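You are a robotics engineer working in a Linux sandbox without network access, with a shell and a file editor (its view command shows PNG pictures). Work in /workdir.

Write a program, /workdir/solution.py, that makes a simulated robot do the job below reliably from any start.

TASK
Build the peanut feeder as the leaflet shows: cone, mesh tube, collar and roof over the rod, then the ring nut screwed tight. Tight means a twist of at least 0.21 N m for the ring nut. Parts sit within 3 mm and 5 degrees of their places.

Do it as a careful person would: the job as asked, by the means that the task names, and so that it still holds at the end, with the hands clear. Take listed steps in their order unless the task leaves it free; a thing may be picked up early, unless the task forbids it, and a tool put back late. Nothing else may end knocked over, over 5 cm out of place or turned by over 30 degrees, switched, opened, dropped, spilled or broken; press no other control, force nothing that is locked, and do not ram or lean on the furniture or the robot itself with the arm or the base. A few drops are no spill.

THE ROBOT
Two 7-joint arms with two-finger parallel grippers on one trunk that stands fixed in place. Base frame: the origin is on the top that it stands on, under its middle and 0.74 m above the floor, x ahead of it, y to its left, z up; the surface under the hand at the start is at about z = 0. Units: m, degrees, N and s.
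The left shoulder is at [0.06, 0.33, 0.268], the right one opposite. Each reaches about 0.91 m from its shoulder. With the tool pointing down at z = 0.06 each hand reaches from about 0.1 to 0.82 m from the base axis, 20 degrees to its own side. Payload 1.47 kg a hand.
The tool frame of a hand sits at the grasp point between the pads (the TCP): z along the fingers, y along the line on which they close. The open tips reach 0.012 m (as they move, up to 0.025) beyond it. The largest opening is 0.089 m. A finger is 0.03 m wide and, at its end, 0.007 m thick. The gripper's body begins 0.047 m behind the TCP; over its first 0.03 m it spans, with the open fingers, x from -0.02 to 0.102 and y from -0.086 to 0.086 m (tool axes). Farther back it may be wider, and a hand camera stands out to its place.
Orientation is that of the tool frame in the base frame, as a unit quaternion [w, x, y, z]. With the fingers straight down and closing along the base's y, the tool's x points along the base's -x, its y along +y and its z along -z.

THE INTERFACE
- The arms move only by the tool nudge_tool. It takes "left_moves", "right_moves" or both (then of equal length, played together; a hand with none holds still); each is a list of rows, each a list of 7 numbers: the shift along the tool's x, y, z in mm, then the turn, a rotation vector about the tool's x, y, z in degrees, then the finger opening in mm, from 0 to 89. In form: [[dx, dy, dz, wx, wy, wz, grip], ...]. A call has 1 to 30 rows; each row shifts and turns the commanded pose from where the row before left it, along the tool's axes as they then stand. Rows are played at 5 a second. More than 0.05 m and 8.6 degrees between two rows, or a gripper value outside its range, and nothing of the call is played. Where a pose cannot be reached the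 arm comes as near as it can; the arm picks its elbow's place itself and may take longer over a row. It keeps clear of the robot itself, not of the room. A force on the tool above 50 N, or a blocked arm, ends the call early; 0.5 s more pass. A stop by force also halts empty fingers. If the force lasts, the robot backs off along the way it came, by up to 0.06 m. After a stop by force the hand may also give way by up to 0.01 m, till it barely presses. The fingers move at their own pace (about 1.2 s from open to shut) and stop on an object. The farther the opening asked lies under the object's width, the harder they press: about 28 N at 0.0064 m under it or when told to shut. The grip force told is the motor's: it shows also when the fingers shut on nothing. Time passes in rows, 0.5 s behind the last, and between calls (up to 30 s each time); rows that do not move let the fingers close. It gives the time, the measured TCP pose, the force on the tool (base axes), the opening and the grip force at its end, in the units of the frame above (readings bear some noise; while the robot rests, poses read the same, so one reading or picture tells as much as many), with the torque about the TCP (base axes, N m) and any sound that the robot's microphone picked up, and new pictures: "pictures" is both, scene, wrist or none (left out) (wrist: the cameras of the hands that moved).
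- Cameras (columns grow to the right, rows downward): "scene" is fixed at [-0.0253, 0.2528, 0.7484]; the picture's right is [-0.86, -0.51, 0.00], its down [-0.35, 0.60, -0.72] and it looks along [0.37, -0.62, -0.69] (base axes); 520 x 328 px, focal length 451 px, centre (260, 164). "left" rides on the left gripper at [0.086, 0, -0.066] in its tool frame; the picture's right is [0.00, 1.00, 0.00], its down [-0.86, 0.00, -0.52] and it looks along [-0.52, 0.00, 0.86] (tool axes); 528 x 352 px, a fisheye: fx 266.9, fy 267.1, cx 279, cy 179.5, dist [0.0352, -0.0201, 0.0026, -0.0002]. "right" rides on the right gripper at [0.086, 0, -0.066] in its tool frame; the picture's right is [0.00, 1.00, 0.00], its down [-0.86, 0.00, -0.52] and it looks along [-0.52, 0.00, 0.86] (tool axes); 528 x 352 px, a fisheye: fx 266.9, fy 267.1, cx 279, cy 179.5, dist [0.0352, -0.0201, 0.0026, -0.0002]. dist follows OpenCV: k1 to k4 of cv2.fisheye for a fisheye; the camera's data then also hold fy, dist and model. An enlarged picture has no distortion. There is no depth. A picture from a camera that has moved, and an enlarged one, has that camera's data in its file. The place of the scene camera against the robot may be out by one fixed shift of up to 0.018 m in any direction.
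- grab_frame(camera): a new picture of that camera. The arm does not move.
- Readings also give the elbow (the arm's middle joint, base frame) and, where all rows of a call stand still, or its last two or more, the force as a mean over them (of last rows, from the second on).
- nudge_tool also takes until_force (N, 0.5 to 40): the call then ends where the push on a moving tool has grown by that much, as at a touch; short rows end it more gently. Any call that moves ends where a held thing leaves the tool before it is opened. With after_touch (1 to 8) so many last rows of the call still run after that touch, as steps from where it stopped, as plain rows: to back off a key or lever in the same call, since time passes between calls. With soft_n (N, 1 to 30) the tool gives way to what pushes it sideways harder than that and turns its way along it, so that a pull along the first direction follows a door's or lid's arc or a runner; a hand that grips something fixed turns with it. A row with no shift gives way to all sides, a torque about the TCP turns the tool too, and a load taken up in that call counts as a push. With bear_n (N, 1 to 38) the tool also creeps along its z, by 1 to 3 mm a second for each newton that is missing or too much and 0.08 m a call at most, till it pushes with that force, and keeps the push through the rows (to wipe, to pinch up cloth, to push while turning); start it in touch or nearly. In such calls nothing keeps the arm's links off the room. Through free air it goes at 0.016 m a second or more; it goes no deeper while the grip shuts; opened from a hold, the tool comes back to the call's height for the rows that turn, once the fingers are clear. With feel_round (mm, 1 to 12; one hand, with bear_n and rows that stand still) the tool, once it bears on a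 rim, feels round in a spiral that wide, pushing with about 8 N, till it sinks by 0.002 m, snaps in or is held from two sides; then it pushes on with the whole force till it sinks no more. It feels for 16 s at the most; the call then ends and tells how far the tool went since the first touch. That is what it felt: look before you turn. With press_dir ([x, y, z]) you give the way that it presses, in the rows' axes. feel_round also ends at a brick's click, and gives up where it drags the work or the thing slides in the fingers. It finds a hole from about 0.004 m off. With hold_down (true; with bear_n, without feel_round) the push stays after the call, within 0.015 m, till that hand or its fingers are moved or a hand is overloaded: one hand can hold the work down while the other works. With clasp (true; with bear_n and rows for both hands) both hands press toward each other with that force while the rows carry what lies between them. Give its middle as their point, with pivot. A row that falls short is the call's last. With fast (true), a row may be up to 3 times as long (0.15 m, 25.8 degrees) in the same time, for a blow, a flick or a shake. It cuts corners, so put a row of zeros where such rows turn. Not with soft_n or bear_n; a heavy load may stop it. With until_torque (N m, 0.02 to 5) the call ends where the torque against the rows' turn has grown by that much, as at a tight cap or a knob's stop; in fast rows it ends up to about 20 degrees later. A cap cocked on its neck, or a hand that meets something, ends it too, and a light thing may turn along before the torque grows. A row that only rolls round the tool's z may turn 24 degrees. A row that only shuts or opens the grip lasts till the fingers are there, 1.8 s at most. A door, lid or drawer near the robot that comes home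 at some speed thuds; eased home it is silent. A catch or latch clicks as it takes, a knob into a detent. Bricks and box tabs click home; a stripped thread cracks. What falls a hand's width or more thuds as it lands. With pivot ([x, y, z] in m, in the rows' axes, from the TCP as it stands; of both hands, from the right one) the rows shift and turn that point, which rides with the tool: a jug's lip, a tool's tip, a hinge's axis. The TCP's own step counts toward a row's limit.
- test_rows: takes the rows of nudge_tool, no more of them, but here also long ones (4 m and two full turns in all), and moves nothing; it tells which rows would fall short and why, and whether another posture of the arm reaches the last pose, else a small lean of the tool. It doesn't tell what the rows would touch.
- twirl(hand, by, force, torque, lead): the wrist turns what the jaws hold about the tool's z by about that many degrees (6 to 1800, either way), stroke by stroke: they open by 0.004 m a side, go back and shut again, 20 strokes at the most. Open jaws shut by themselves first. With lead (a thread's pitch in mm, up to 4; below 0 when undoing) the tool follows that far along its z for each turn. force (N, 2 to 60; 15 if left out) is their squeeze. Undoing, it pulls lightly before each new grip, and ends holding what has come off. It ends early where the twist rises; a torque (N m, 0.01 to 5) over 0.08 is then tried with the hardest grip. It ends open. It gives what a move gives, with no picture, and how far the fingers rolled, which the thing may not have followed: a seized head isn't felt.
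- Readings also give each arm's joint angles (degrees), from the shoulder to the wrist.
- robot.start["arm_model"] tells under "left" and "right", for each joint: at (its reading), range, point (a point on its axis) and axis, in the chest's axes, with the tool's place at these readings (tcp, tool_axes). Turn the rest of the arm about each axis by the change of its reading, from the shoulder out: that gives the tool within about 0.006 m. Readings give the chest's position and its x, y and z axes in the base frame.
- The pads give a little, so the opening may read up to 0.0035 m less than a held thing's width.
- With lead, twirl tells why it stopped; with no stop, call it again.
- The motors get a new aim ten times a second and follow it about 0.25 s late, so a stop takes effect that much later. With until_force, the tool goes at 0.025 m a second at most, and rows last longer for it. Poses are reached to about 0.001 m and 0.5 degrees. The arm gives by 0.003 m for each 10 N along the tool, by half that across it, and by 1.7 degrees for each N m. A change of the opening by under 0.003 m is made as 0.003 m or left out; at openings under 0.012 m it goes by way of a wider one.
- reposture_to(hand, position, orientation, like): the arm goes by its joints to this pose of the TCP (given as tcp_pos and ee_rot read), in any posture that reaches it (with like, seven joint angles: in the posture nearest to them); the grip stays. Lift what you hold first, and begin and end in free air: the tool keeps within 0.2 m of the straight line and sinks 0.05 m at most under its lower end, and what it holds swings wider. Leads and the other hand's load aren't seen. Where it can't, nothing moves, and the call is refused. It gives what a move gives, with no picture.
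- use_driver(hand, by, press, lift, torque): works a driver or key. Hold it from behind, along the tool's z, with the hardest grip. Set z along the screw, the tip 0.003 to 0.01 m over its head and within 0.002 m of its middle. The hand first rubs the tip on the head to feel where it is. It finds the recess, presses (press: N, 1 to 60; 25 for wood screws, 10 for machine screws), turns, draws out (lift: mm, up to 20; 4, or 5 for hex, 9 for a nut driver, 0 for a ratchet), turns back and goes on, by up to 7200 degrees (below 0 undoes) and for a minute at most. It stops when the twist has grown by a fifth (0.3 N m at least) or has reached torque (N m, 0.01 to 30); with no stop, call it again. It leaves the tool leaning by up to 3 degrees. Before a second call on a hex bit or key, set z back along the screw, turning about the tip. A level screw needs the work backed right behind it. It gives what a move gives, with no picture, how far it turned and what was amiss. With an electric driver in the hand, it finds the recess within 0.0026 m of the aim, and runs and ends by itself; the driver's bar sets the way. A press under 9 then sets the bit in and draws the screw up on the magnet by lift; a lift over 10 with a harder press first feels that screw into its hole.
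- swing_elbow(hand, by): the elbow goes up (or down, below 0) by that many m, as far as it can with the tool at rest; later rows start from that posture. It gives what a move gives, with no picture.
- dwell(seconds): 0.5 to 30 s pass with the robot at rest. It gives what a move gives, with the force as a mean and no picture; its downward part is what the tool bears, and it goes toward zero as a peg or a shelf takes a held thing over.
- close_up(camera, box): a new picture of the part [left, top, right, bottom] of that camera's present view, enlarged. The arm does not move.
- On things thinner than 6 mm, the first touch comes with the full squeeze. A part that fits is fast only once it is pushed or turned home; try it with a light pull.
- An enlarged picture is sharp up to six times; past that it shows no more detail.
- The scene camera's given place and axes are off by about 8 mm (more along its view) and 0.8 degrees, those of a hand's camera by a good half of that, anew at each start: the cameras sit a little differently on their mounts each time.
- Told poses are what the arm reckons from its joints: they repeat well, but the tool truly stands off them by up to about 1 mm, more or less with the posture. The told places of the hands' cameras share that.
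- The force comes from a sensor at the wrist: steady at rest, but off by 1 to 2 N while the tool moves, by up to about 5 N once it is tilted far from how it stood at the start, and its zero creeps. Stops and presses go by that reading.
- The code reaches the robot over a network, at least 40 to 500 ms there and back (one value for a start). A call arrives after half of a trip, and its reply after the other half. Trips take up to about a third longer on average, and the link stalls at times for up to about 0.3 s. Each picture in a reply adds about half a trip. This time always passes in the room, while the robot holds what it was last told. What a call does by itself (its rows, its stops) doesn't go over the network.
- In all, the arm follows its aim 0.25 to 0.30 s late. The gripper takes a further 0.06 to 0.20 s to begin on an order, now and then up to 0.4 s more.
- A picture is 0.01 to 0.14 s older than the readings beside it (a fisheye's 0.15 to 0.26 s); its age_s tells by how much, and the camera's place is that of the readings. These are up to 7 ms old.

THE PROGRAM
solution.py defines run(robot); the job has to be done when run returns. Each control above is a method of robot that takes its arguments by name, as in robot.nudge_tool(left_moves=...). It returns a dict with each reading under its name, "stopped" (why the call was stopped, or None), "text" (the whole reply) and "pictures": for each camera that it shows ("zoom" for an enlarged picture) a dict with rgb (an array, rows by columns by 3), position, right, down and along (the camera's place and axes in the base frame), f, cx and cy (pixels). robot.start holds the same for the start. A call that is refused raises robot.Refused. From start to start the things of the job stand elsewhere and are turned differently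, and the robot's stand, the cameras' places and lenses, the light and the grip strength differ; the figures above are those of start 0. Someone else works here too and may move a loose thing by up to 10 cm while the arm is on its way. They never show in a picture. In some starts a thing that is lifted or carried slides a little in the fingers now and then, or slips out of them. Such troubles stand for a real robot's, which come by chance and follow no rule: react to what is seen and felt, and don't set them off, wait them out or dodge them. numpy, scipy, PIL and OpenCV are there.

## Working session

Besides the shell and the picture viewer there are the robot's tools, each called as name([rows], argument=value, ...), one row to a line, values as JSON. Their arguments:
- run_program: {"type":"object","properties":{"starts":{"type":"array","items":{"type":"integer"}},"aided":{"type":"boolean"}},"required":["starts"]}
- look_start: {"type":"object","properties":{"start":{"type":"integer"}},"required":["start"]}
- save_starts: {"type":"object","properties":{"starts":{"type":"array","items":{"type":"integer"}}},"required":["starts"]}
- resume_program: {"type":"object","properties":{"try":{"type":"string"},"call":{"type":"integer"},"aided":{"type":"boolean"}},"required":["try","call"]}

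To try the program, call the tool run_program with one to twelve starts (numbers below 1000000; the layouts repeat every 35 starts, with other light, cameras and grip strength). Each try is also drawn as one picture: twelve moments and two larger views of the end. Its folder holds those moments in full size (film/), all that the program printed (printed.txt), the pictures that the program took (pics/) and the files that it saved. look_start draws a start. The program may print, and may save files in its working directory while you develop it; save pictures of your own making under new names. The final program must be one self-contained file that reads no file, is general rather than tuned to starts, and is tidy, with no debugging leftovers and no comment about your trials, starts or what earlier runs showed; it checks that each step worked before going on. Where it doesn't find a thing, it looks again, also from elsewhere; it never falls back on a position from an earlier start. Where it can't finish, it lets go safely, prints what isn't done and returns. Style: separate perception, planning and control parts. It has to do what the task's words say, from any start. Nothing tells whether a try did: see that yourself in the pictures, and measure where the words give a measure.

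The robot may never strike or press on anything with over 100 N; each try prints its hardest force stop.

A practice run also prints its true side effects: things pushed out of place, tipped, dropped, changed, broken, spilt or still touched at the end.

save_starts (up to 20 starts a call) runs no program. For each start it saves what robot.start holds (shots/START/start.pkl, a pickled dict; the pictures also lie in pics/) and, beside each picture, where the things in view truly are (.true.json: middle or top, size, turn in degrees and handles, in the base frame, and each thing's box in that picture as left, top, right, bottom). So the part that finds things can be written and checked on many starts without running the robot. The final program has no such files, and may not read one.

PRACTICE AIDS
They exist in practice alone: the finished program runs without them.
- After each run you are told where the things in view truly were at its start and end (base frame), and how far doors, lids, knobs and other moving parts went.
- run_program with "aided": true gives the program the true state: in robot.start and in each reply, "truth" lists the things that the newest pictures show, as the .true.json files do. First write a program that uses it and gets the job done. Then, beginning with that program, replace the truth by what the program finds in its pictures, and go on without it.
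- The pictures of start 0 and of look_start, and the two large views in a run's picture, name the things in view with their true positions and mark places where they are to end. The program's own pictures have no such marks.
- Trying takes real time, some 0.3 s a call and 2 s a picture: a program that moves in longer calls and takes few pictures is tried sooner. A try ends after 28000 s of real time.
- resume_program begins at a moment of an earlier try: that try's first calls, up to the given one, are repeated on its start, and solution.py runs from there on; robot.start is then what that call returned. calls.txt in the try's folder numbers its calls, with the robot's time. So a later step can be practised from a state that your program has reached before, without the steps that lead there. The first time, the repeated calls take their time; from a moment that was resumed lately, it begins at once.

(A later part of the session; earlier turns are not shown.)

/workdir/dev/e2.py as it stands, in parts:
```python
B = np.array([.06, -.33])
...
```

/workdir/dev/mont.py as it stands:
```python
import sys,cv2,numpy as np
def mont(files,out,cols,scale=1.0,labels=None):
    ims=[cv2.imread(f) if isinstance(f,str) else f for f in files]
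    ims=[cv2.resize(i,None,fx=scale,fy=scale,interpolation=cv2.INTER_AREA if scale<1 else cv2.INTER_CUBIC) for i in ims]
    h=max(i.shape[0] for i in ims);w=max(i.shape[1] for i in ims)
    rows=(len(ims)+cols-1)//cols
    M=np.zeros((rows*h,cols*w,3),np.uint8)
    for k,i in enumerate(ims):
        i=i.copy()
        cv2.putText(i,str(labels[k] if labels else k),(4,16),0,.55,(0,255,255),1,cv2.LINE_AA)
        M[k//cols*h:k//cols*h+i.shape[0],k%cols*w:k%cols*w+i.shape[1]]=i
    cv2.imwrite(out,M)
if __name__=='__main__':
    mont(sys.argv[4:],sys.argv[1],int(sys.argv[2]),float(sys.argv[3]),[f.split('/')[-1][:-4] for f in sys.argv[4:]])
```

View /workdir/dev/a.png

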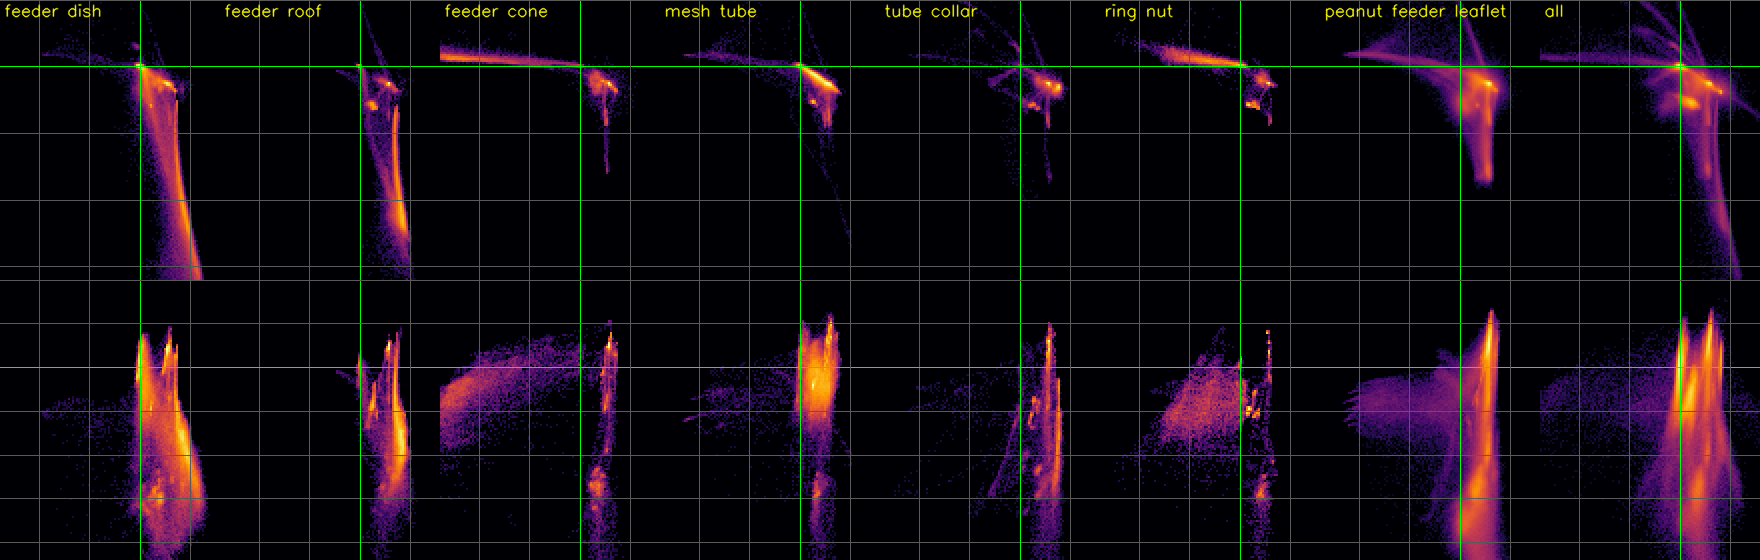

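```bash
cd /workdir; mkdir -p src; cat > src/00_head.py <<'E'
"""Build the peanut feeder: cone, mesh tube, collar and roof over the rod, then the ring nut.

The right arm does the work and sees with its own camera; the left arm is parked.
Lengths are in metres and angles in degrees unless a name says otherwise.
"""
import copy
import itertools
from dataclasses import dataclass, field

import cv2
import numpy as np
from scipy.optimize import least_squares
from scipy.spatial.transform import Rotation

UP = np.array([0.0, 0.0, 1.0])


class Trouble(Exception):
    """A step did not work; its caller may look again and retry."""


class GiveUp(Exception):
    """The job cannot be finished."""


# ----------------------------------------------------------------------------------------------
# Geometry
# ----------------------------------------------------------------------------------------------

def unit(v):
    return v / (np.linalg.norm(v, axis=-1, keepdims=True) + 1e-12)


def wrap(angle, half=180.0):
    return (angle + half) % (2 * half) - half


def heading(angle):
    return np.array([np.cos(np.radians(angle)), np.sin(np.radians(angle)), 0.0])


def bearing(v):
    return np.degrees(np.arctan2(v[..., 1], v[..., 0]))


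def turn(vector):
    """Rotation matrix of a rotation vector in degrees."""
    return Rotation.from_rotvec(vector, degrees=True).as_matrix()


def angle_between(a, b):
    return np.degrees(np.arctan2(np.linalg.norm(np.cross(a, b)), np.dot(a, b)))


def ramp(x, low, high):
    """0 at `low`, 1 at `high`, linear between."""
    return np.clip((x - low) / (high - low), 0.0, 1.0)


@dataclass
class Frame:
    """A rigid placement: origin and axes."""
    p: np.ndarray
    R: np.ndarray = field(default_factory=lambda: np.eye(3))

    def __matmul__(self, other):
        return Frame(self.outer(other.p), self.R @ other.R)

    def inverse(self):
        return Frame(-self.p @ self.R, self.R.T)

    def outer(self, points):
        return np.asarray(points) @ self.R.T + self.p

    def inner(self, points):
        return (np.asarray(points) - self.p) @ self.R

    def shifted(self, shift):
        return Frame(self.p + shift, self.R)

    @property
    def tilt(self):
        return angle_between(self.R[:, 2], UP)
E
cat > src/20_camera.py <<'E'


# ----------------------------------------------------------------------------------------------
# Perception: pictures and colours
# ----------------------------------------------------------------------------------------------

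class Lens:
    """Pinhole or fisheye projection between camera axes and pixels."""

    def __init__(self, data):
        self.f = np.array([data["f"], data.get("fy", data["f"])])
        self.c = np.array([data["cx"], data["cy"]])
        self.k = np.array(data["dist"]) if data.get("model") == "fisheye" else None
        self.size = np.array(data["rgb"].shape[1::-1])

    def project(self, q):
        if self.k is None:
            return q[..., :2] / np.maximum(q[..., 2:], 1e-3) * self.f + self.c
        r = np.hypot(q[..., 0], q[..., 1]) + 1e-12
        t = np.arctan2(r, q[..., 2])
        d = t * np.polyval([*self.k[::-1], 1.0], np.minimum(t, 1.5) ** 2)
        return q[..., :2] * (d / r)[..., None] * self.f + self.c

    def shows(self, uv, border=2):
        inside = np.all((uv > border) & (uv < self.size - 1 - border), axis=-1)
        if self.k is None:
            return inside
        return inside & (np.linalg.norm((uv - self.c) / self.f, axis=-1) < FISHEYE_FIELD)


def log_colours(rgb, blur):
    """Per pixel: red against green, blue against yellow, and brightness, all as logarithms."""
    r, g, b = cv2.split(np.log(cv2.GaussianBlur(rgb.astype(np.float32), (0, 0), blur) + 6))
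    return np.dstack([r - g, b - (r + g) / 2, (r + g + b) / 3])


def wood_colour(rgb):
    """The table's colour in a picture that shows a good deal of it."""
    c = log_colours(rgb, 1.0)
    return np.median(c[(c[..., 0] > 0.05) & (c[..., 1] < -0.25) & (c[..., 2] > 3.6)], axis=0)


def likeness(c, material):
    """How much (0 to 1) log colours, taken relative to the table's, look like a material."""
    red, blue, bright = c[..., 0], c[..., 1], c[..., 2]
    if material == "wood":
        return ramp(np.hypot(1.4 * red, blue), 0.2, 0.1) * ramp(bright, -2.0, -1.6)
    if material == "green":
        return ramp(red, -0.25, -0.45) * ramp(blue, 0.1, 0.25)
    if material == "yellow":
        return ramp(blue, -0.6, -1.0)
    if material == "brass":
        return ramp(blue, -0.1, -0.3) * ramp(red, -0.2, -0.1)
    grey = ramp(blue, 0.05, 0.2) * ramp(red + 0.3 * blue, -0.2, -0.12)
    if material == "steel":
        return grey * ramp(bright, -1.2, -0.8)
    if material == "paper":
        return grey * ramp(bright, -0.9, -0.5)
    return np.maximum(grey * ramp(bright, 0.0, -0.4), ramp(bright, -1.4, -1.9) * ramp(red, -0.45, -0.3))


class Picture:
    """A picture, the camera's told place, and the correction of that place."""

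    def __init__(self, data, mount, wood):
        self.lens = Lens(data)
        axes = np.array([data["right"], data["down"], data["along"]], float).T
        self.told = Frame(np.array(data["position"], float), Rotation.from_matrix(axes).as_matrix())
        self.camera = self.told @ mount
        self.rgb = data["rgb"]
        self.colours = log_colours(self.rgb, 0.8) - wood
        self.hidden_by = []

    def project(self, points):
        return self.lens.project(self.camera.inner(points))

    def pixel_size(self, point):
        return max(self.camera.inner(point)[2], 0.03) / self.lens.f[0]

    def sample(self, image, uv):
        uv = uv.astype(np.float32)
        return cv2.remap(image, uv[..., 0], uv[..., 1], cv2.INTER_LINEAR, borderMode=cv2.BORDER_REPLICATE)
E
cat > src/10_shapes.py <<'E'


# ----------------------------------------------------------------------------------------------
# The parts' shapes
# ----------------------------------------------------------------------------------------------

class Shape:
    """A body of revolution about z with its foot at z = 0, plus rings of round wire.

    `profile` lists (radius, height) from the foot up; a ring is (middle, axis, radius, wire radius).
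    All are given in millimetres.
    """

    def __init__(self, name, material, profile, rings=()):
        self.name, self.material = name, material
        self.profile = np.array(profile, float) / 1000
        self.rings = [(np.array(c) / 1000, np.array(a, float), r / 1000, w / 1000) for c, a, r, w in rings]
        self.radius = max([self.profile[:, 0].max()] + [r + w for _, _, r, w in self.rings])
        self.height = max([self.profile[-1, 1]]
                          + [c[2] + w + r * (1 - a[2]) for c, a, r, w in self.rings])

    def distance(self, points):
        """Distance of points from the body, 0 inside."""
        rz = np.stack([np.hypot(points[..., 0], points[..., 1]), points[..., 2]], axis=-1)
        r, z = self.profile.T
        corners = np.vstack([[0, z[0]], self.profile, [0, z[-1]]])
        d = np.full(points.shape[:-1], np.inf)
        for a, b in zip(corners, corners[1:]):
            t = np.clip((rz - a) @ (b - a) / ((b - a) @ (b - a)), 0, 1)
            d = np.minimum(d, np.linalg.norm(rz - a - t[..., None] * (b - a), axis=-1))
        d[rz[..., 0] < np.interp(rz[..., 1], z, r, left=0, right=0)] = 0
        for middle, axis, radius, wire in self.rings:
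            along = (points - middle) @ axis
            across = np.linalg.norm(points - middle - along[..., None] * axis, axis=-1)
            d = np.minimum(d, np.maximum(np.hypot(across - radius, along) - wire, 0))
        return d

    def crossed(self, eye, points, slack=5e-5):
        """Whether the lines of sight from `eye` through `points` meet the body."""
        rays = unit(points - eye)
        middle = np.array([0, 0, self.height / 2])
        reach = np.hypot(self.radius, self.height / 2)
        t = rays @ (middle - eye) - reach
        end = t + 2 * reach
        met = np.zeros(len(points), bool)
        going = np.linalg.norm(np.cross(rays, middle - eye), axis=-1) < reach
        for _ in range(80):
            i = np.flatnonzero(going)
            if not len(i):
                break
            d = self.distance(eye + rays[i] * t[i, None])
            met[i] = d < slack
            t[i] += np.maximum(d, 2e-4)
            going[i] = ~met[i] & (t[i] < end[i])
        return met

    def outline(self, eye):
        """Points of the silhouette seen from `eye`, and the outward direction at each."""
        spacing = self.radius / 14
        points, tangents = [], []

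        def circle(radius, axis):
            a = np.linspace(0, 2 * np.pi, max(int(2 * np.pi * radius / spacing), 12), endpoint=False)
            spokes = np.outer(np.cos(a), [1, 0, 0]) + np.outer(np.sin(a), np.cross(axis, [1, 0, 0]))
            return radius * spokes, np.cross(axis, spokes)

        for r, z in self.profile:
            rim, tangent = circle(r, UP)
            points.append(rim + z * UP)
            tangents.append(tangent)
        for (r0, z0), (r1, z1) in zip(self.profile, self.profile[1:]):
            cosine = (r0 + (r1 - r0) / (z1 - z0 + 1e-9) * (eye[2] - z0)) / (np.hypot(*eye[:2]) + 1e-9)
            if z1 > z0 and abs(cosine) < 1:
                for side in (-1, 1):
                    spoke = heading(bearing(eye) + side * np.degrees(np.arccos(cosine)))
                    a, b = r0 * spoke + z0 * UP, r1 * spoke + z1 * UP
                    line = np.linspace(a, b, int(np.linalg.norm(b - a) / spacing) + 3)[1:-1]
                    points.append(line)
                    tangents.append(np.tile(b - a, (len(line), 1)))
        for middle, axis, radius, wire in self.rings:
            core, tangent = circle(radius, axis)
            across = unit(np.cross(tangent, core + middle - eye))
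            points += [core + middle + wire * across, core + middle - wire * across]
            tangents += [tangent, tangent]
        points = np.vstack(points)
        across = unit(np.cross(np.vstack(tangents), points - eye))
        ahead = self.crossed(eye, points + 2e-4 * across)
        behind = self.crossed(eye, points - 2e-4 * across)
        edge = ahead != behind
        return points[edge], np.where(ahead[:, None], -across, across)[edge]

E
cat > src/30_fit.py <<'E'


# ----------------------------------------------------------------------------------------------
# Perception: fitting a shape's outline to a picture
# ----------------------------------------------------------------------------------------------

@dataclass
class Edges:
    """Outline points (in the shape's frame) with the pixels at which they were found."""
    points: np.ndarray
    normals: np.ndarray
    pixels: np.ndarray
    weights: np.ndarray
    in_view: float

    def misses(self, lens, in_camera):
        """Signed distances, in pixels, between the placed outline and what was found."""
        return np.sum((lens.project(in_camera.outer(self.points)) - self.pixels) * self.normals, axis=1)


def visible_outline(picture, shape, place):
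    """The outline's unhidden points, their pixels and image normals, and their share of the whole."""
    points, outward = shape.outline(place.inner(picture.camera.p))
    world = place.outer(points)
    uv = picture.project(world)
    normals = unit(picture.project(place.outer(points + 1e-4 * outward)) - uv)
    seen = picture.lens.shows(uv, 4)
    for other, frame in picture.hidden_by:
        seen &= ~other.hides(frame.inner(picture.camera.p), frame.inner(world))
    return points[seen], uv[seen], normals[seen], seen.mean()


def edge_strength(picture, material, uv, normals, reach):
    """Along each normal: offsets in pixels, and how strongly the material ends there."""
    offsets = np.arange(-reach - 3, reach + 3.01, 0.5)
    c = picture.sample(picture.colours, uv[:, None] + offsets[:, None] * normals[:, None])
    rgb = picture.sample(picture.smooth, uv[:, None] + offsets[:, None] * normals[:, None])
    like = likeness(c, material)
    inside, outside = like[:, :-12], like[:, 12:]
    step = np.linalg.norm(rgb[:, 8:-4] - rgb[:, 4:-8], axis=-1)
    step /= np.linalg.norm(rgb, axis=-1).mean(axis=1, keepdims=True) + 30
    return offsets[6:-6], step, np.clip(inside - 0.8 * outside, 0, 1)


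def find_edges(picture, shape, place, reach):
    """Look for the shape's outline within `reach` metres of where `place` puts it."""
    points, uv, normals, in_view = visible_outline(picture, shape, place)
    if len(points) < 12:
        raise Trouble(f"the {shape.name} is out of view")
    reach = max(np.ceil(reach / picture.pixel_size(place.p)), 3)
    offsets, step, ends = edge_strength(picture, shape.material, uv, normals, reach)
    peak = (step[:, 1:-1] >= step[:, :-2]) & (step[:, 1:-1] > step[:, 2:])
    score = peak * np.sqrt(step[:, 1:-1]) * ends[:, 1:-1]
    best = np.argmax(score * (1 - 0.4 * np.abs(offsets[1:-1]) / reach), axis=1)
    row = np.arange(len(points))
    a, b, c = (step[row, best + k] for k in range(3))
    offset = offsets[best + 1] + 0.5 * np.clip(0.5 * (a - c) / np.minimum(a - 2 * b + c, -1e-9), -1, 1)
    return Edges(points, normals, uv + offset[:, None] * normals, ramp(score[row, best], 0.03, 0.15), in_view)


def solve_robustly(residuals, priors, tolerance):
    """Least squares that gives little weight to edges missed by more than `tolerance` pixels."""
    def softened(x):
        misses, weights = residuals(x)
        ratio = misses / tolerance
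        return np.concatenate([weights * np.sign(ratio) * np.sqrt(np.log1p(ratio ** 2)), x / priors])

    return least_squares(softened, np.zeros(len(priors)), x_scale=priors, method="lm", max_nfev=400).x
E
cat > dev/lib.py <<'E'
import glob,pickle,json,sys,time
sys.path.insert(0,'/workdir/dev')
from mont import mont
FISHEYE_FIELD=1.05
for _f in sorted(glob.glob('/workdir/src/*.py')): exec(compile(open(_f).read(),_f,'exec'))
np.set_printoptions(precision=4,suppress=True,linewidth=170)
def gam(i,g=.6): return (255*(i/255.)**g).astype(np.uint8)[...,::-1].copy()
E
sed -i 's/        self.rgb = data\["rgb"\]/        self.rgb = data["rgb"]\n        self.smooth = cv2.GaussianBlur(self.rgb.astype(np.float32), (0, 0), 0.8)/' src/20_camera.py
cat > dev/dims0.py <<'E'
exec(open('/workdir/dev/lib.py').read())
log=pickle.load(open('runs/004_start0/log.pkl','rb'))
wood=wood_colour(log[0][2]['pictures']['right']['rgb'])
I=Frame(np.zeros(3))
P={i:Picture(log[i][2]['pictures']['zoom'],I,wood) for i in (34,38,42,46,50,54,58,62,66,70,71,72)}
# polar-free rectification: metric pictures on the plane through the part's axis facing the camera, or on a level plane
def rect(i,c,level,half,res):
    p=P[i]; a=np.arange(-half,half,res); A,B=np.meshgrid(a,a[::-1]); c=np.array(c)
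    if level: X=c+A[...,None]*[1,0,0]+B[...,None]*[0,1,0]
    else:
        u=unit(np.cross(UP,p.camera.p-c)); X=c+A[...,None]*u+B[...,None]*UP
    im=gam(p.sample(p.rgb,p.project(X)))
    for k in np.arange(0,2*half,.01)+half%.01:
        cv2.line(im,(int(k/res),0),(int(k/res),8),(0,0,255)); cv2.line(im,(0,int(k/res)),(8,int(k/res)),(0,0,255))
    return im
ims=[gam(P[i].rgb) for i in (72,42,50)]
mont(ims,'dev/a.png',3,1)
E
python3 dev/dims0.py
```

```text
(no output)
```

View /workdir/dev/a.png

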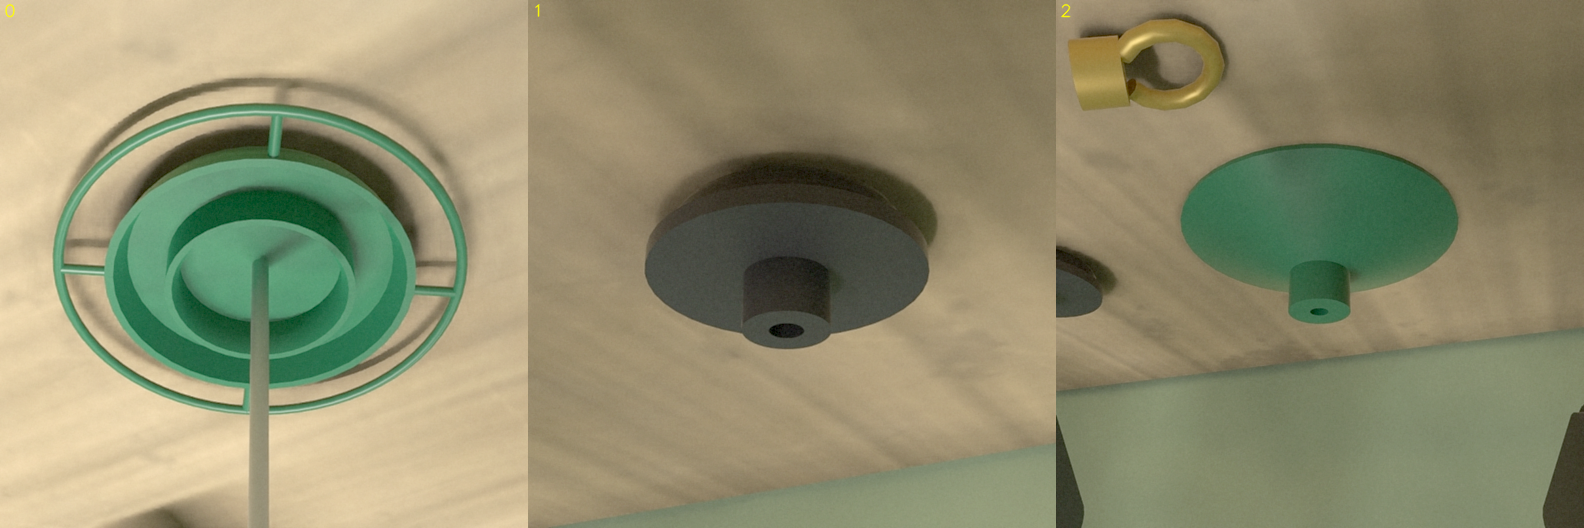

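```bash
cd /workdir; cat > dev/dimfit.py <<'E'
exec(open('/workdir/dev/lib.py').read())
def signed(shape,points):
    rz=np.stack([np.hypot(points[...,0],points[...,1]),points[...,2]],-1); r,z=shape.profile.T
    corners=np.vstack([[0,z[0]],shape.profile,[0,z[-1]]]); d=np.full(points.shape[:-1],np.inf)
    for a,b in zip(corners,corners[1:]):
        t=np.clip((rz-a)@(b-a)/((b-a)@(b-a)+1e-18),0,1); d=np.minimum(d,np.linalg.norm(rz-a-t[...,None]*(b-a),axis=-1))
    d[rz[...,0]<np.interp(rz[...,1],z,r,left=0,right=0)]*=-1
    for m,ax,R,w in shape.rings:
        al=(points-m)@ax; ac=np.linalg.norm(points-m-al[...,None]*ax,axis=-1); d=np.minimum(d,np.hypot(ac-R,al)-w)
    return d
def rays(lens,uv):
    m=(uv-lens.c)/lens.f; return unit(np.c_[m,np.ones(len(m))])
def draw(pic,shape,place,e=None,g=.6):
    im=gam(pic.rgb,g)
    pts,uv,n,_=visible_outline(pic,shape,place)
    for u in uv: cv2.circle(im,tuple(np.round(u*8).astype(int)),8,(0,0,255),-1,cv2.LINE_AA,3)
    if e is not None:
        for u,w in zip(e.pixels,e.weights):
            if w>.3: cv2.circle(im,tuple(np.round(u*8).astype(int)),8,(255,0,0),-1,cv2.LINE_AA,3)
    return im
def mountf(x): return Frame(x[:3],turn(x[3:6]))
def dimfit(objs,mount,reaches,free_mount=True,show=None):
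    """objs: dict(make, dims, sig, obs=[(picture, placekey)], places={key:(Frame,sig6)})"""
    for reach in reaches:
        E=[]
        for o in objs:
            sh=o['make'](*o['dims'])
            for pic,k in o['obs']:
                pic.camera=pic.told@mountf(mount); e=find_edges(pic,sh,o['places'][k][0],reach)
                depth=np.linalg.norm(o['places'][k][0].outer(e.points)-pic.camera.p,axis=1)
                E.append((o,pic,k,e,rays(pic.lens,e.pixels),depth))
        sig=[.01]*3+[1]*3 if free_mount else [1e-7]*6
        for o in objs:
            o['i']=len(sig); sig+=list(o['sig']); o['j']={}
            for k,(F,s) in o['places'].items(): o['j'][k]=len(sig); sig+=list(s)
        sig=np.array(sig,float)
        def state(x,o,k):
            F=o['places'][k][0]; j=o['j'][k]; return Frame(F.p+x[j:j+3],turn(x[j+3:j+6])@F.R)
        tt=np.linspace(-.003,.003,41)
        def res(x,split=False):
            out=[];W=[]
            for o,pic,k,e,ray,depth in E:
                sh=o['make'](*(np.array(o['dims'])+x[o['i']:o['i']+len(o['dims'])]))
                C=state(x,o,k).inverse()@pic.told@mountf(mount+x[:6])
                dep=np.linalg.norm(e.points-C.p,axis=1)
                X=C.p+(ray@C.R.T)[:,None]*(dep[:,None]+tt)[...,None]
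                out.append(signed(sh,X).min(1)/dep*pic.lens.f[0]); W.append(e.weights)
            return (out,W) if split else (np.concatenate(out),np.concatenate(W))
        x=solve_robustly(res,sig,max(.7,reach*500))
        out,W=res(x,True)
        mount=mount+x[:6]
        for o in objs:
            o['dims']=list(np.array(o['dims'])+x[o['i']:o['i']+len(o['dims'])])
            o['places']={k:(state(x,o,k),o['places'][k][1]) for k in o['places']}
    print('mount',mount, 'med miss',[round(float(np.median(np.abs(a[w>.3]))),2) for a,w in zip(out,W)])
    for o in objs: print(o['make'](*o['dims']).name,np.round(o['dims'],2),[(F.p,round(F.tilt,2)) for F,_ in o['places'].values()])
    ims=[]
    for o,pic,k,e,_,_ in E:
        pic.camera=pic.told@mountf(mount); ims.append(draw(pic,o['make'](*o['dims']),o['places'][k][0]))
    return mount,ims
dish=lambda R0,R1,h,pr,pz,w:Shape('dish','green',[(R0,0),(R1,h)],[((0,0,pz),(0,0,1),pr,w)])
roof=lambda R,t,r,z,H:Shape('roof','green',[(R,0),(R,t),(r,z),(r,H)])
collar=lambda p,z0,R,z1,r,H:Shape('collar','black',[(p,0),(p,z0),(R,z0+.01),(R,z1),(r,z1+.01),(r,H)])
cone=lambda R,t,r,z,H:Shape('cone','yellow',[(R,0),(R,t),(r,z),(r,H)])
nut=lambda r,h,c,R,w:Shape('nut','brass',[(r,0),(r,h)],[((0,0,c),(0,1,0),R,w)])
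tube=lambda R,H:Shape('tube','steel',[(R,0),(R,H)])
E
cat > dev/dims0.py <<'E'
exec(open('/workdir/dev/dimfit.py').read())
log=pickle.load(open('runs/004_start0/log.pkl','rb'))
wood=wood_colour(log[0][2]['pictures']['right']['rgb'])
P={i:Picture(log[i][2]['pictures']['zoom'],Frame(np.zeros(3)),wood) for i in (34,38,42,46,50,54,58,62,66,70,71,72)}
S=[.002,.002,.0003,1e-4,1e-4,1e-4]
at=lambda x,y:{0:(Frame(np.array([x,y,0])),S)}
objs=[dict(make=dish,dims=[52,54,14,70.5,10,2],sig=[1e-3]*6,obs=[(P[i],0) for i in (62,66,72)],places=at(.183,-.13)),
dict(make=roof,dims=[56,2,12,20,36],sig=[1e-3]*5,obs=[(P[i],0) for i in (46,50)],places=at(.381,-.498)),
dict(make=collar,dims=[25,6,29,10,8.5,24],sig=[1e-3]*6,obs=[(P[i],0) for i in (38,42)],places=at(.25,-.485))]
m,_=dimfit(objs[1:],np.zeros(6),[.012,.008,.004])
objs[0]['sig']=[1]*6;objs[1]['sig']=[1,1,1,1,.1];objs[2]['sig']=[1,1,1,1,1,.1]
m,ims=dimfit(objs,m,[.004,.003,.002,.001])
mont(ims,'dev/a.png',4,.8)
E
time python3 dev/dims0.py
```

```text
mount [-0.001  -0.0063  0.0005 -0.7092  0.6976 -0.8874] med miss [0.19, 0.71, 0.4, 0.9]
roof [56.  2. 12. 20. 36.] [(array([ 0.3817, -0.4986, -0.0006]), np.float64(0.0))]
collar [25.   6.  29.  10.   8.5 24. ] [(array([ 0.2503, -0.4853,  0.0006]), np.float64(0.0))]
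mount [-0.0005 -0.0051 -0.0042 -0.5513  0.4873 -0.4907] med miss [0.26, 0.12, 0.27, 0.1, 0.46, 0.16, 0.2]
dish [49.41 54.73 14.11 70.9  11.14  2.  ] [(array([ 0.1835, -0.1302,  0.0007]), np.float64(0.0))]
roof [56.88  1.13 11.84 19.98 35.91] [(array([ 0.3815, -0.4979,  0.0007]), np.float64(0.0))]
collar [23.9  10.84 29.42 11.31  8.61 23.82] [(array([ 0.2505, -0.4845,  0.0005]), np.float64(0.0))]
real	1m1.990s
user	1m1.934s
sys	0m0.220s
```

View /workdir/dev/a.png

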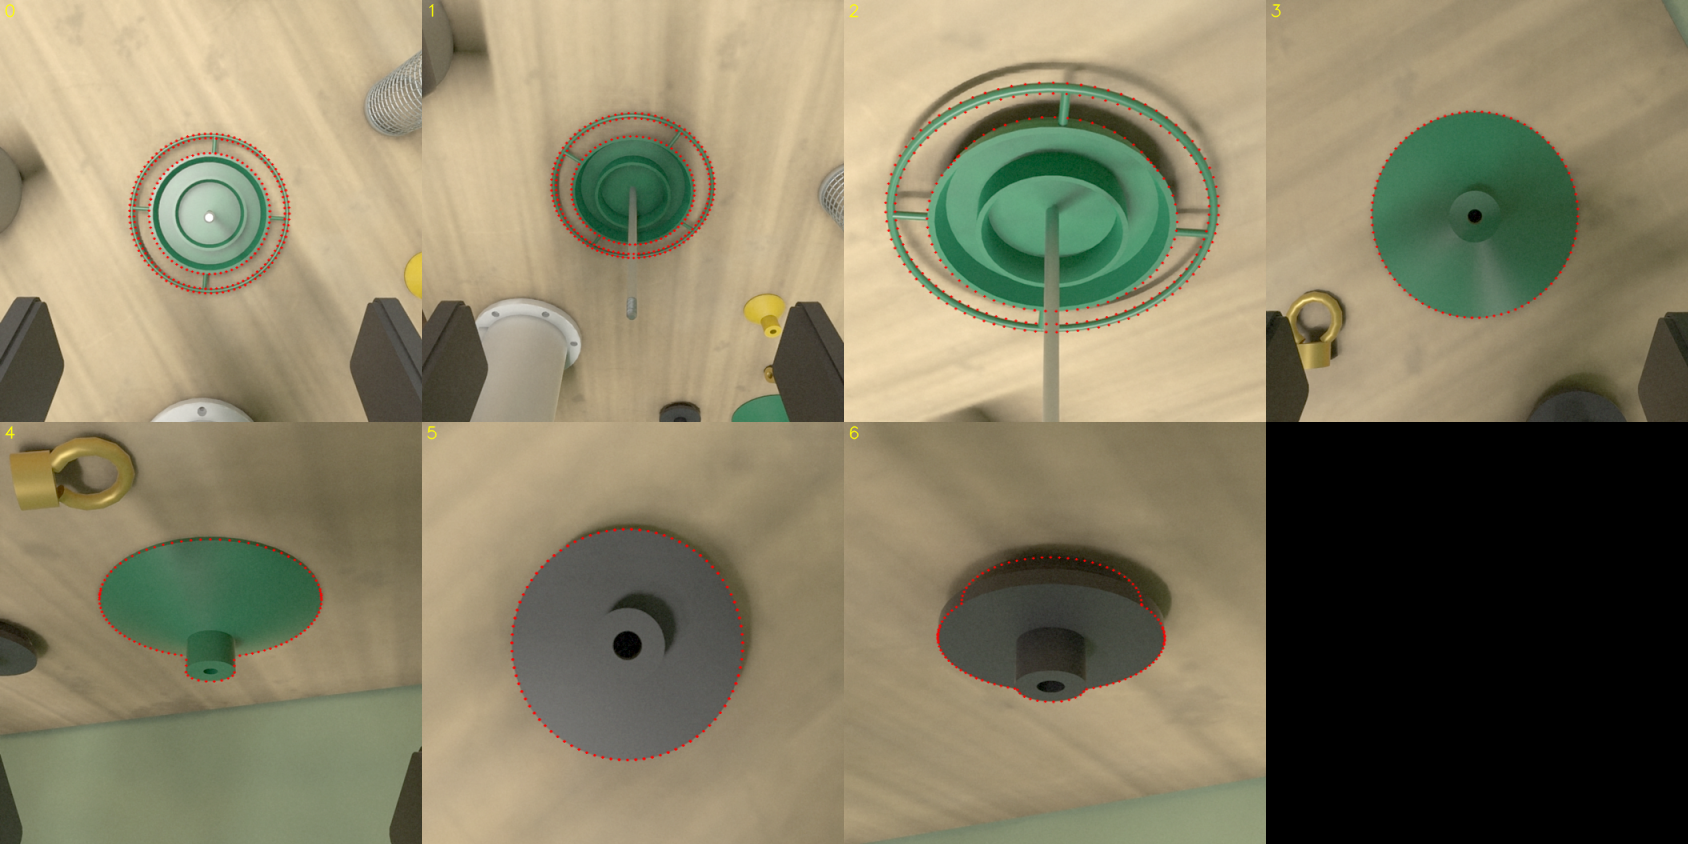

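```bash
cd /workdir && ls -la . dev src runs && cat src/00_head.py src/10_shapes.py
```

```text
.:
total 40
drwxr-xr-x  8 agent agent 4096 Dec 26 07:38 .
drwxr-xr-x 22 root  root  4096 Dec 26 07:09 ..
drwxr-xr-x  2 agent agent 4096 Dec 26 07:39 dev
drwxr-xr-x  2 agent agent 4096 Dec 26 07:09 pics
drwxr-xr-x  5 agent agent 4096 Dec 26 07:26 runs
drwxr-xr-x 37 agent agent 4096 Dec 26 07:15 shots
-rw-r--r--  1 agent agent 7269 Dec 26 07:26 solution.py
drwxr-xr-x  2 agent agent 4096 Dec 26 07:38 src
drwxr-xr-x  3 agent agent 4096 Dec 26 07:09 start0

dev:
total 11688
drwxr-xr-x 2 agent agent    4096 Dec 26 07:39 .
drwxr-xr-x 8 agent agent    4096 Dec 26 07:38 ..
-rw-r--r-- 1 agent agent 1521948 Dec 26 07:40 a.png
-rw-r--r-- 1 agent agent  633515 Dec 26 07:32 b.png
-rw-r--r-- 1 agent agent    3520 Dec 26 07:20 base.py
-rw-r--r-- 1 agent agent    2132 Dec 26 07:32 caps.py
-rw-r--r-- 1 agent agent    2212 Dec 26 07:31 carve.py
-rw-r--r-- 1 agent agent    3802 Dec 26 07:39 dimfit.py
-rw-r--r-- 1 agent agent     884 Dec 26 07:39 dims0.py
-rw-r--r-- 1 agent agent    2477 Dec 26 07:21 e1.py
-rw-r--r-- 1 agent agent    2254 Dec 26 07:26 e2.py
-rw-r--r-- 1 agent agent    2059 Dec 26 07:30 kin.py
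-rw-r--r-- 1 agent agent     336 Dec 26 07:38 lib.py
-rw-r--r-- 1 agent agent    1495 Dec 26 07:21 log.py
-rw-r--r-- 1 agent agent 3307321 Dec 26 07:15 m0.png
-rw-r--r-- 1 agent agent 3388880 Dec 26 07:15 m12.png
-rw-r--r-- 1 agent agent 3044071 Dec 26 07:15 m24.png
-rw-r--r-- 1 agent agent     787 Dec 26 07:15 mont.py
-rw-r--r-- 1 agent agent     969 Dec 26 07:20 rect.py
-rw-r--r-- 1 agent agent     990 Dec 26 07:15 tab.py

runs:
total 20
drwxr-xr-x 5 agent agent 4096 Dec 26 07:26 .
drwxr-xr-x 8 agent agent 4096 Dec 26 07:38 ..
drwxr-xr-x 4 agent agent 4096 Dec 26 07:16 003_start17
drwxr-xr-x 4 agent agent 4096 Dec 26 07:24 004_start0
drwxr-xr-x 4 agent agent 4096 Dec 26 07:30 005_start27

src:
total 28
drwxr-xr-x 2 agent agent 4096 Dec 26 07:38 .
drwxr-xr-x 8 agent agent 4096 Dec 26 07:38 ..
-rw-r--r-- 1 agent agent 2205 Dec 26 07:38 00_head.py
-rw-r--r-- 1 agent agent 4511 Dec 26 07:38 10_shapes.py
-rw-r--r-- 1 agent agent 3551 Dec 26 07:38 20_camera.py
-rw-r--r-- 1 agent agent 3380 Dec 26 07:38 30_fit.py
"""Build the peanut feeder: cone, mesh tube, collar and roof over the rod, then the ring nut.

The right arm does the work and sees with its own camera; the left arm is parked.
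Lengths are in metres and angles in degrees unless a name says otherwise.
"""
import copy
import itertools
from dataclasses import dataclass, field

import cv2
import numpy as np
from scipy.optimize import least_squares
from scipy.spatial.transform import Rotation

UP = np.array([0.0, 0.0, 1.0])


class Trouble(Exception):
    """A step did not work; its caller may look again and retry."""


class GiveUp(Exception):
    """The job cannot be finished."""


# ----------------------------------------------------------------------------------------------
# Geometry
# ----------------------------------------------------------------------------------------------

def unit(v):
    return v / (np.linalg.norm(v, axis=-1, keepdims=True) + 1e-12)


def wrap(angle, half=180.0):
    return (angle + half) % (2 * half) - half


def heading(angle):
    return np.array([np.cos(np.radians(angle)), np.sin(np.radians(angle)), 0.0])


def bearing(v):
    return np.degrees(np.arctan2(v[..., 1], v[..., 0]))


def turn(vector):
    """Rotation matrix of a rotation vector in degrees."""
    return Rotation.from_rotvec(vector, degrees=True).as_matrix()


def angle_between(a, b):
    return np.degrees(np.arctan2(np.linalg.norm(np.cross(a, b)), np.dot(a, b)))


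def ramp(x, low, high):
    """0 at `low`, 1 at `high`, linear between."""
    return np.clip((x - low) / (high - low), 0.0, 1.0)


@dataclass
class Frame:
    """A rigid placement: origin and axes."""
    p: np.ndarray
    R: np.ndarray = field(default_factory=lambda: np.eye(3))

    def __matmul__(self, other):
        return Frame(self.outer(other.p), self.R @ other.R)

    def inverse(self):
        return Frame(-self.p @ self.R, self.R.T)

    def outer(self, points):
        return np.asarray(points) @ self.R.T + self.p

    def inner(self, points):
        return (np.asarray(points) - self.p) @ self.R

    def shifted(self, shift):
        return Frame(self.p + shift, self.R)

    @property
    def tilt(self):
        return angle_between(self.R[:, 2], UP)


# ----------------------------------------------------------------------------------------------
# The parts' shapes
# ----------------------------------------------------------------------------------------------

class Shape:
    """A body of revolution about z with its foot at z = 0, plus rings of round wire.

    `profile` lists (radius, height) from the foot up; a ring is (middle, axis, radius, wire radius).
    All are given in millimetres.
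    """

    def __init__(self, name, material, profile, rings=()):
        self.name, self.material = name, material
        self.profile = np.array(profile, float) / 1000
        self.rings = [(np.array(c) / 1000, np.array(a, float), r / 1000, w / 1000) for c, a, r, w in rings]
        self.radius = max([self.profile[:, 0].max()] + [r + w for _, _, r, w in self.rings])
        self.height = max([self.profile[-1, 1]]
                          + [c[2] + w + r * (1 - a[2]) for c, a, r, w in self.rings])

    def distance(self, points):
        """Distance of points from the body, 0 inside."""
        rz = np.stack([np.hypot(points[..., 0], points[..., 1]), points[..., 2]], axis=-1)
        r, z = self.profile.T
        corners = np.vstack([[0, z[0]], self.profile, [0, z[-1]]])
        d = np.full(points.shape[:-1], np.inf)
        for a, b in zip(corners, corners[1:]):
            t = np.clip((rz - a) @ (b - a) / ((b - a) @ (b - a)), 0, 1)
            d = np.minimum(d, np.linalg.norm(rz - a - t[..., None] * (b - a), axis=-1))
        d[rz[..., 0] < np.interp(rz[..., 1], z, r, left=0, right=0)] = 0
        for middle, axis, radius, wire in self.rings:
            along = (points - middle) @ axis
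            across = np.linalg.norm(points - middle - along[..., None] * axis, axis=-1)
            d = np.minimum(d, np.maximum(np.hypot(across - radius, along) - wire, 0))
        return d

    def crossed(self, eye, points, slack=5e-5):
        """Whether the lines of sight from `eye` through `points` meet the body."""
        rays = unit(points - eye)
        middle = np.array([0, 0, self.height / 2])
        reach = np.hypot(self.radius, self.height / 2)
        t = rays @ (middle - eye) - reach
        end = t + 2 * reach
        met = np.zeros(len(points), bool)
        going = np.linalg.norm(np.cross(rays, middle - eye), axis=-1) < reach
        for _ in range(80):
            i = np.flatnonzero(going)
            if not len(i):
                break
            d = self.distance(eye + rays[i] * t[i, None])
            met[i] = d < slack
            t[i] += np.maximum(d, 2e-4)
            going[i] = ~met[i] & (t[i] < end[i])
        return met

    def outline(self, eye):
        """Points of the silhouette seen from `eye`, and the outward direction at each."""
        spacing = self.radius / 14
        points, tangents = [], []

        def circle(radius, axis):
            a = np.linspace(0, 2 * np.pi, max(int(2 * np.pi * radius / spacing), 12), endpoint=False)
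            spokes = np.outer(np.cos(a), [1, 0, 0]) + np.outer(np.sin(a), np.cross(axis, [1, 0, 0]))
            return radius * spokes, np.cross(axis, spokes)

        for r, z in self.profile:
            rim, tangent = circle(r, UP)
            points.append(rim + z * UP)
            tangents.append(tangent)
        for (r0, z0), (r1, z1) in zip(self.profile, self.profile[1:]):
            cosine = (r0 + (r1 - r0) / (z1 - z0 + 1e-9) * (eye[2] - z0)) / (np.hypot(*eye[:2]) + 1e-9)
            if z1 > z0 and abs(cosine) < 1:
                for side in (-1, 1):
                    spoke = heading(bearing(eye) + side * np.degrees(np.arccos(cosine)))
                    a, b = r0 * spoke + z0 * UP, r1 * spoke + z1 * UP
                    line = np.linspace(a, b, int(np.linalg.norm(b - a) / spacing) + 3)[1:-1]
                    points.append(line)
                    tangents.append(np.tile(b - a, (len(line), 1)))
        for middle, axis, radius, wire in self.rings:
            core, tangent = circle(radius, axis)
            across = unit(np.cross(tangent, core + middle - eye))
            points += [core + middle + wire * across, core + middle - wire * across]
            tangents += [tangent, tangent]
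        points = np.vstack(points)
        across = unit(np.cross(np.vstack(tangents), points - eye))
        ahead = self.crossed(eye, points + 2e-4 * across)
        behind = self.crossed(eye, points - 2e-4 * across)
        edge = ahead != behind
        return points[edge], np.where(ahead[:, None], -across, across)[edge]
```

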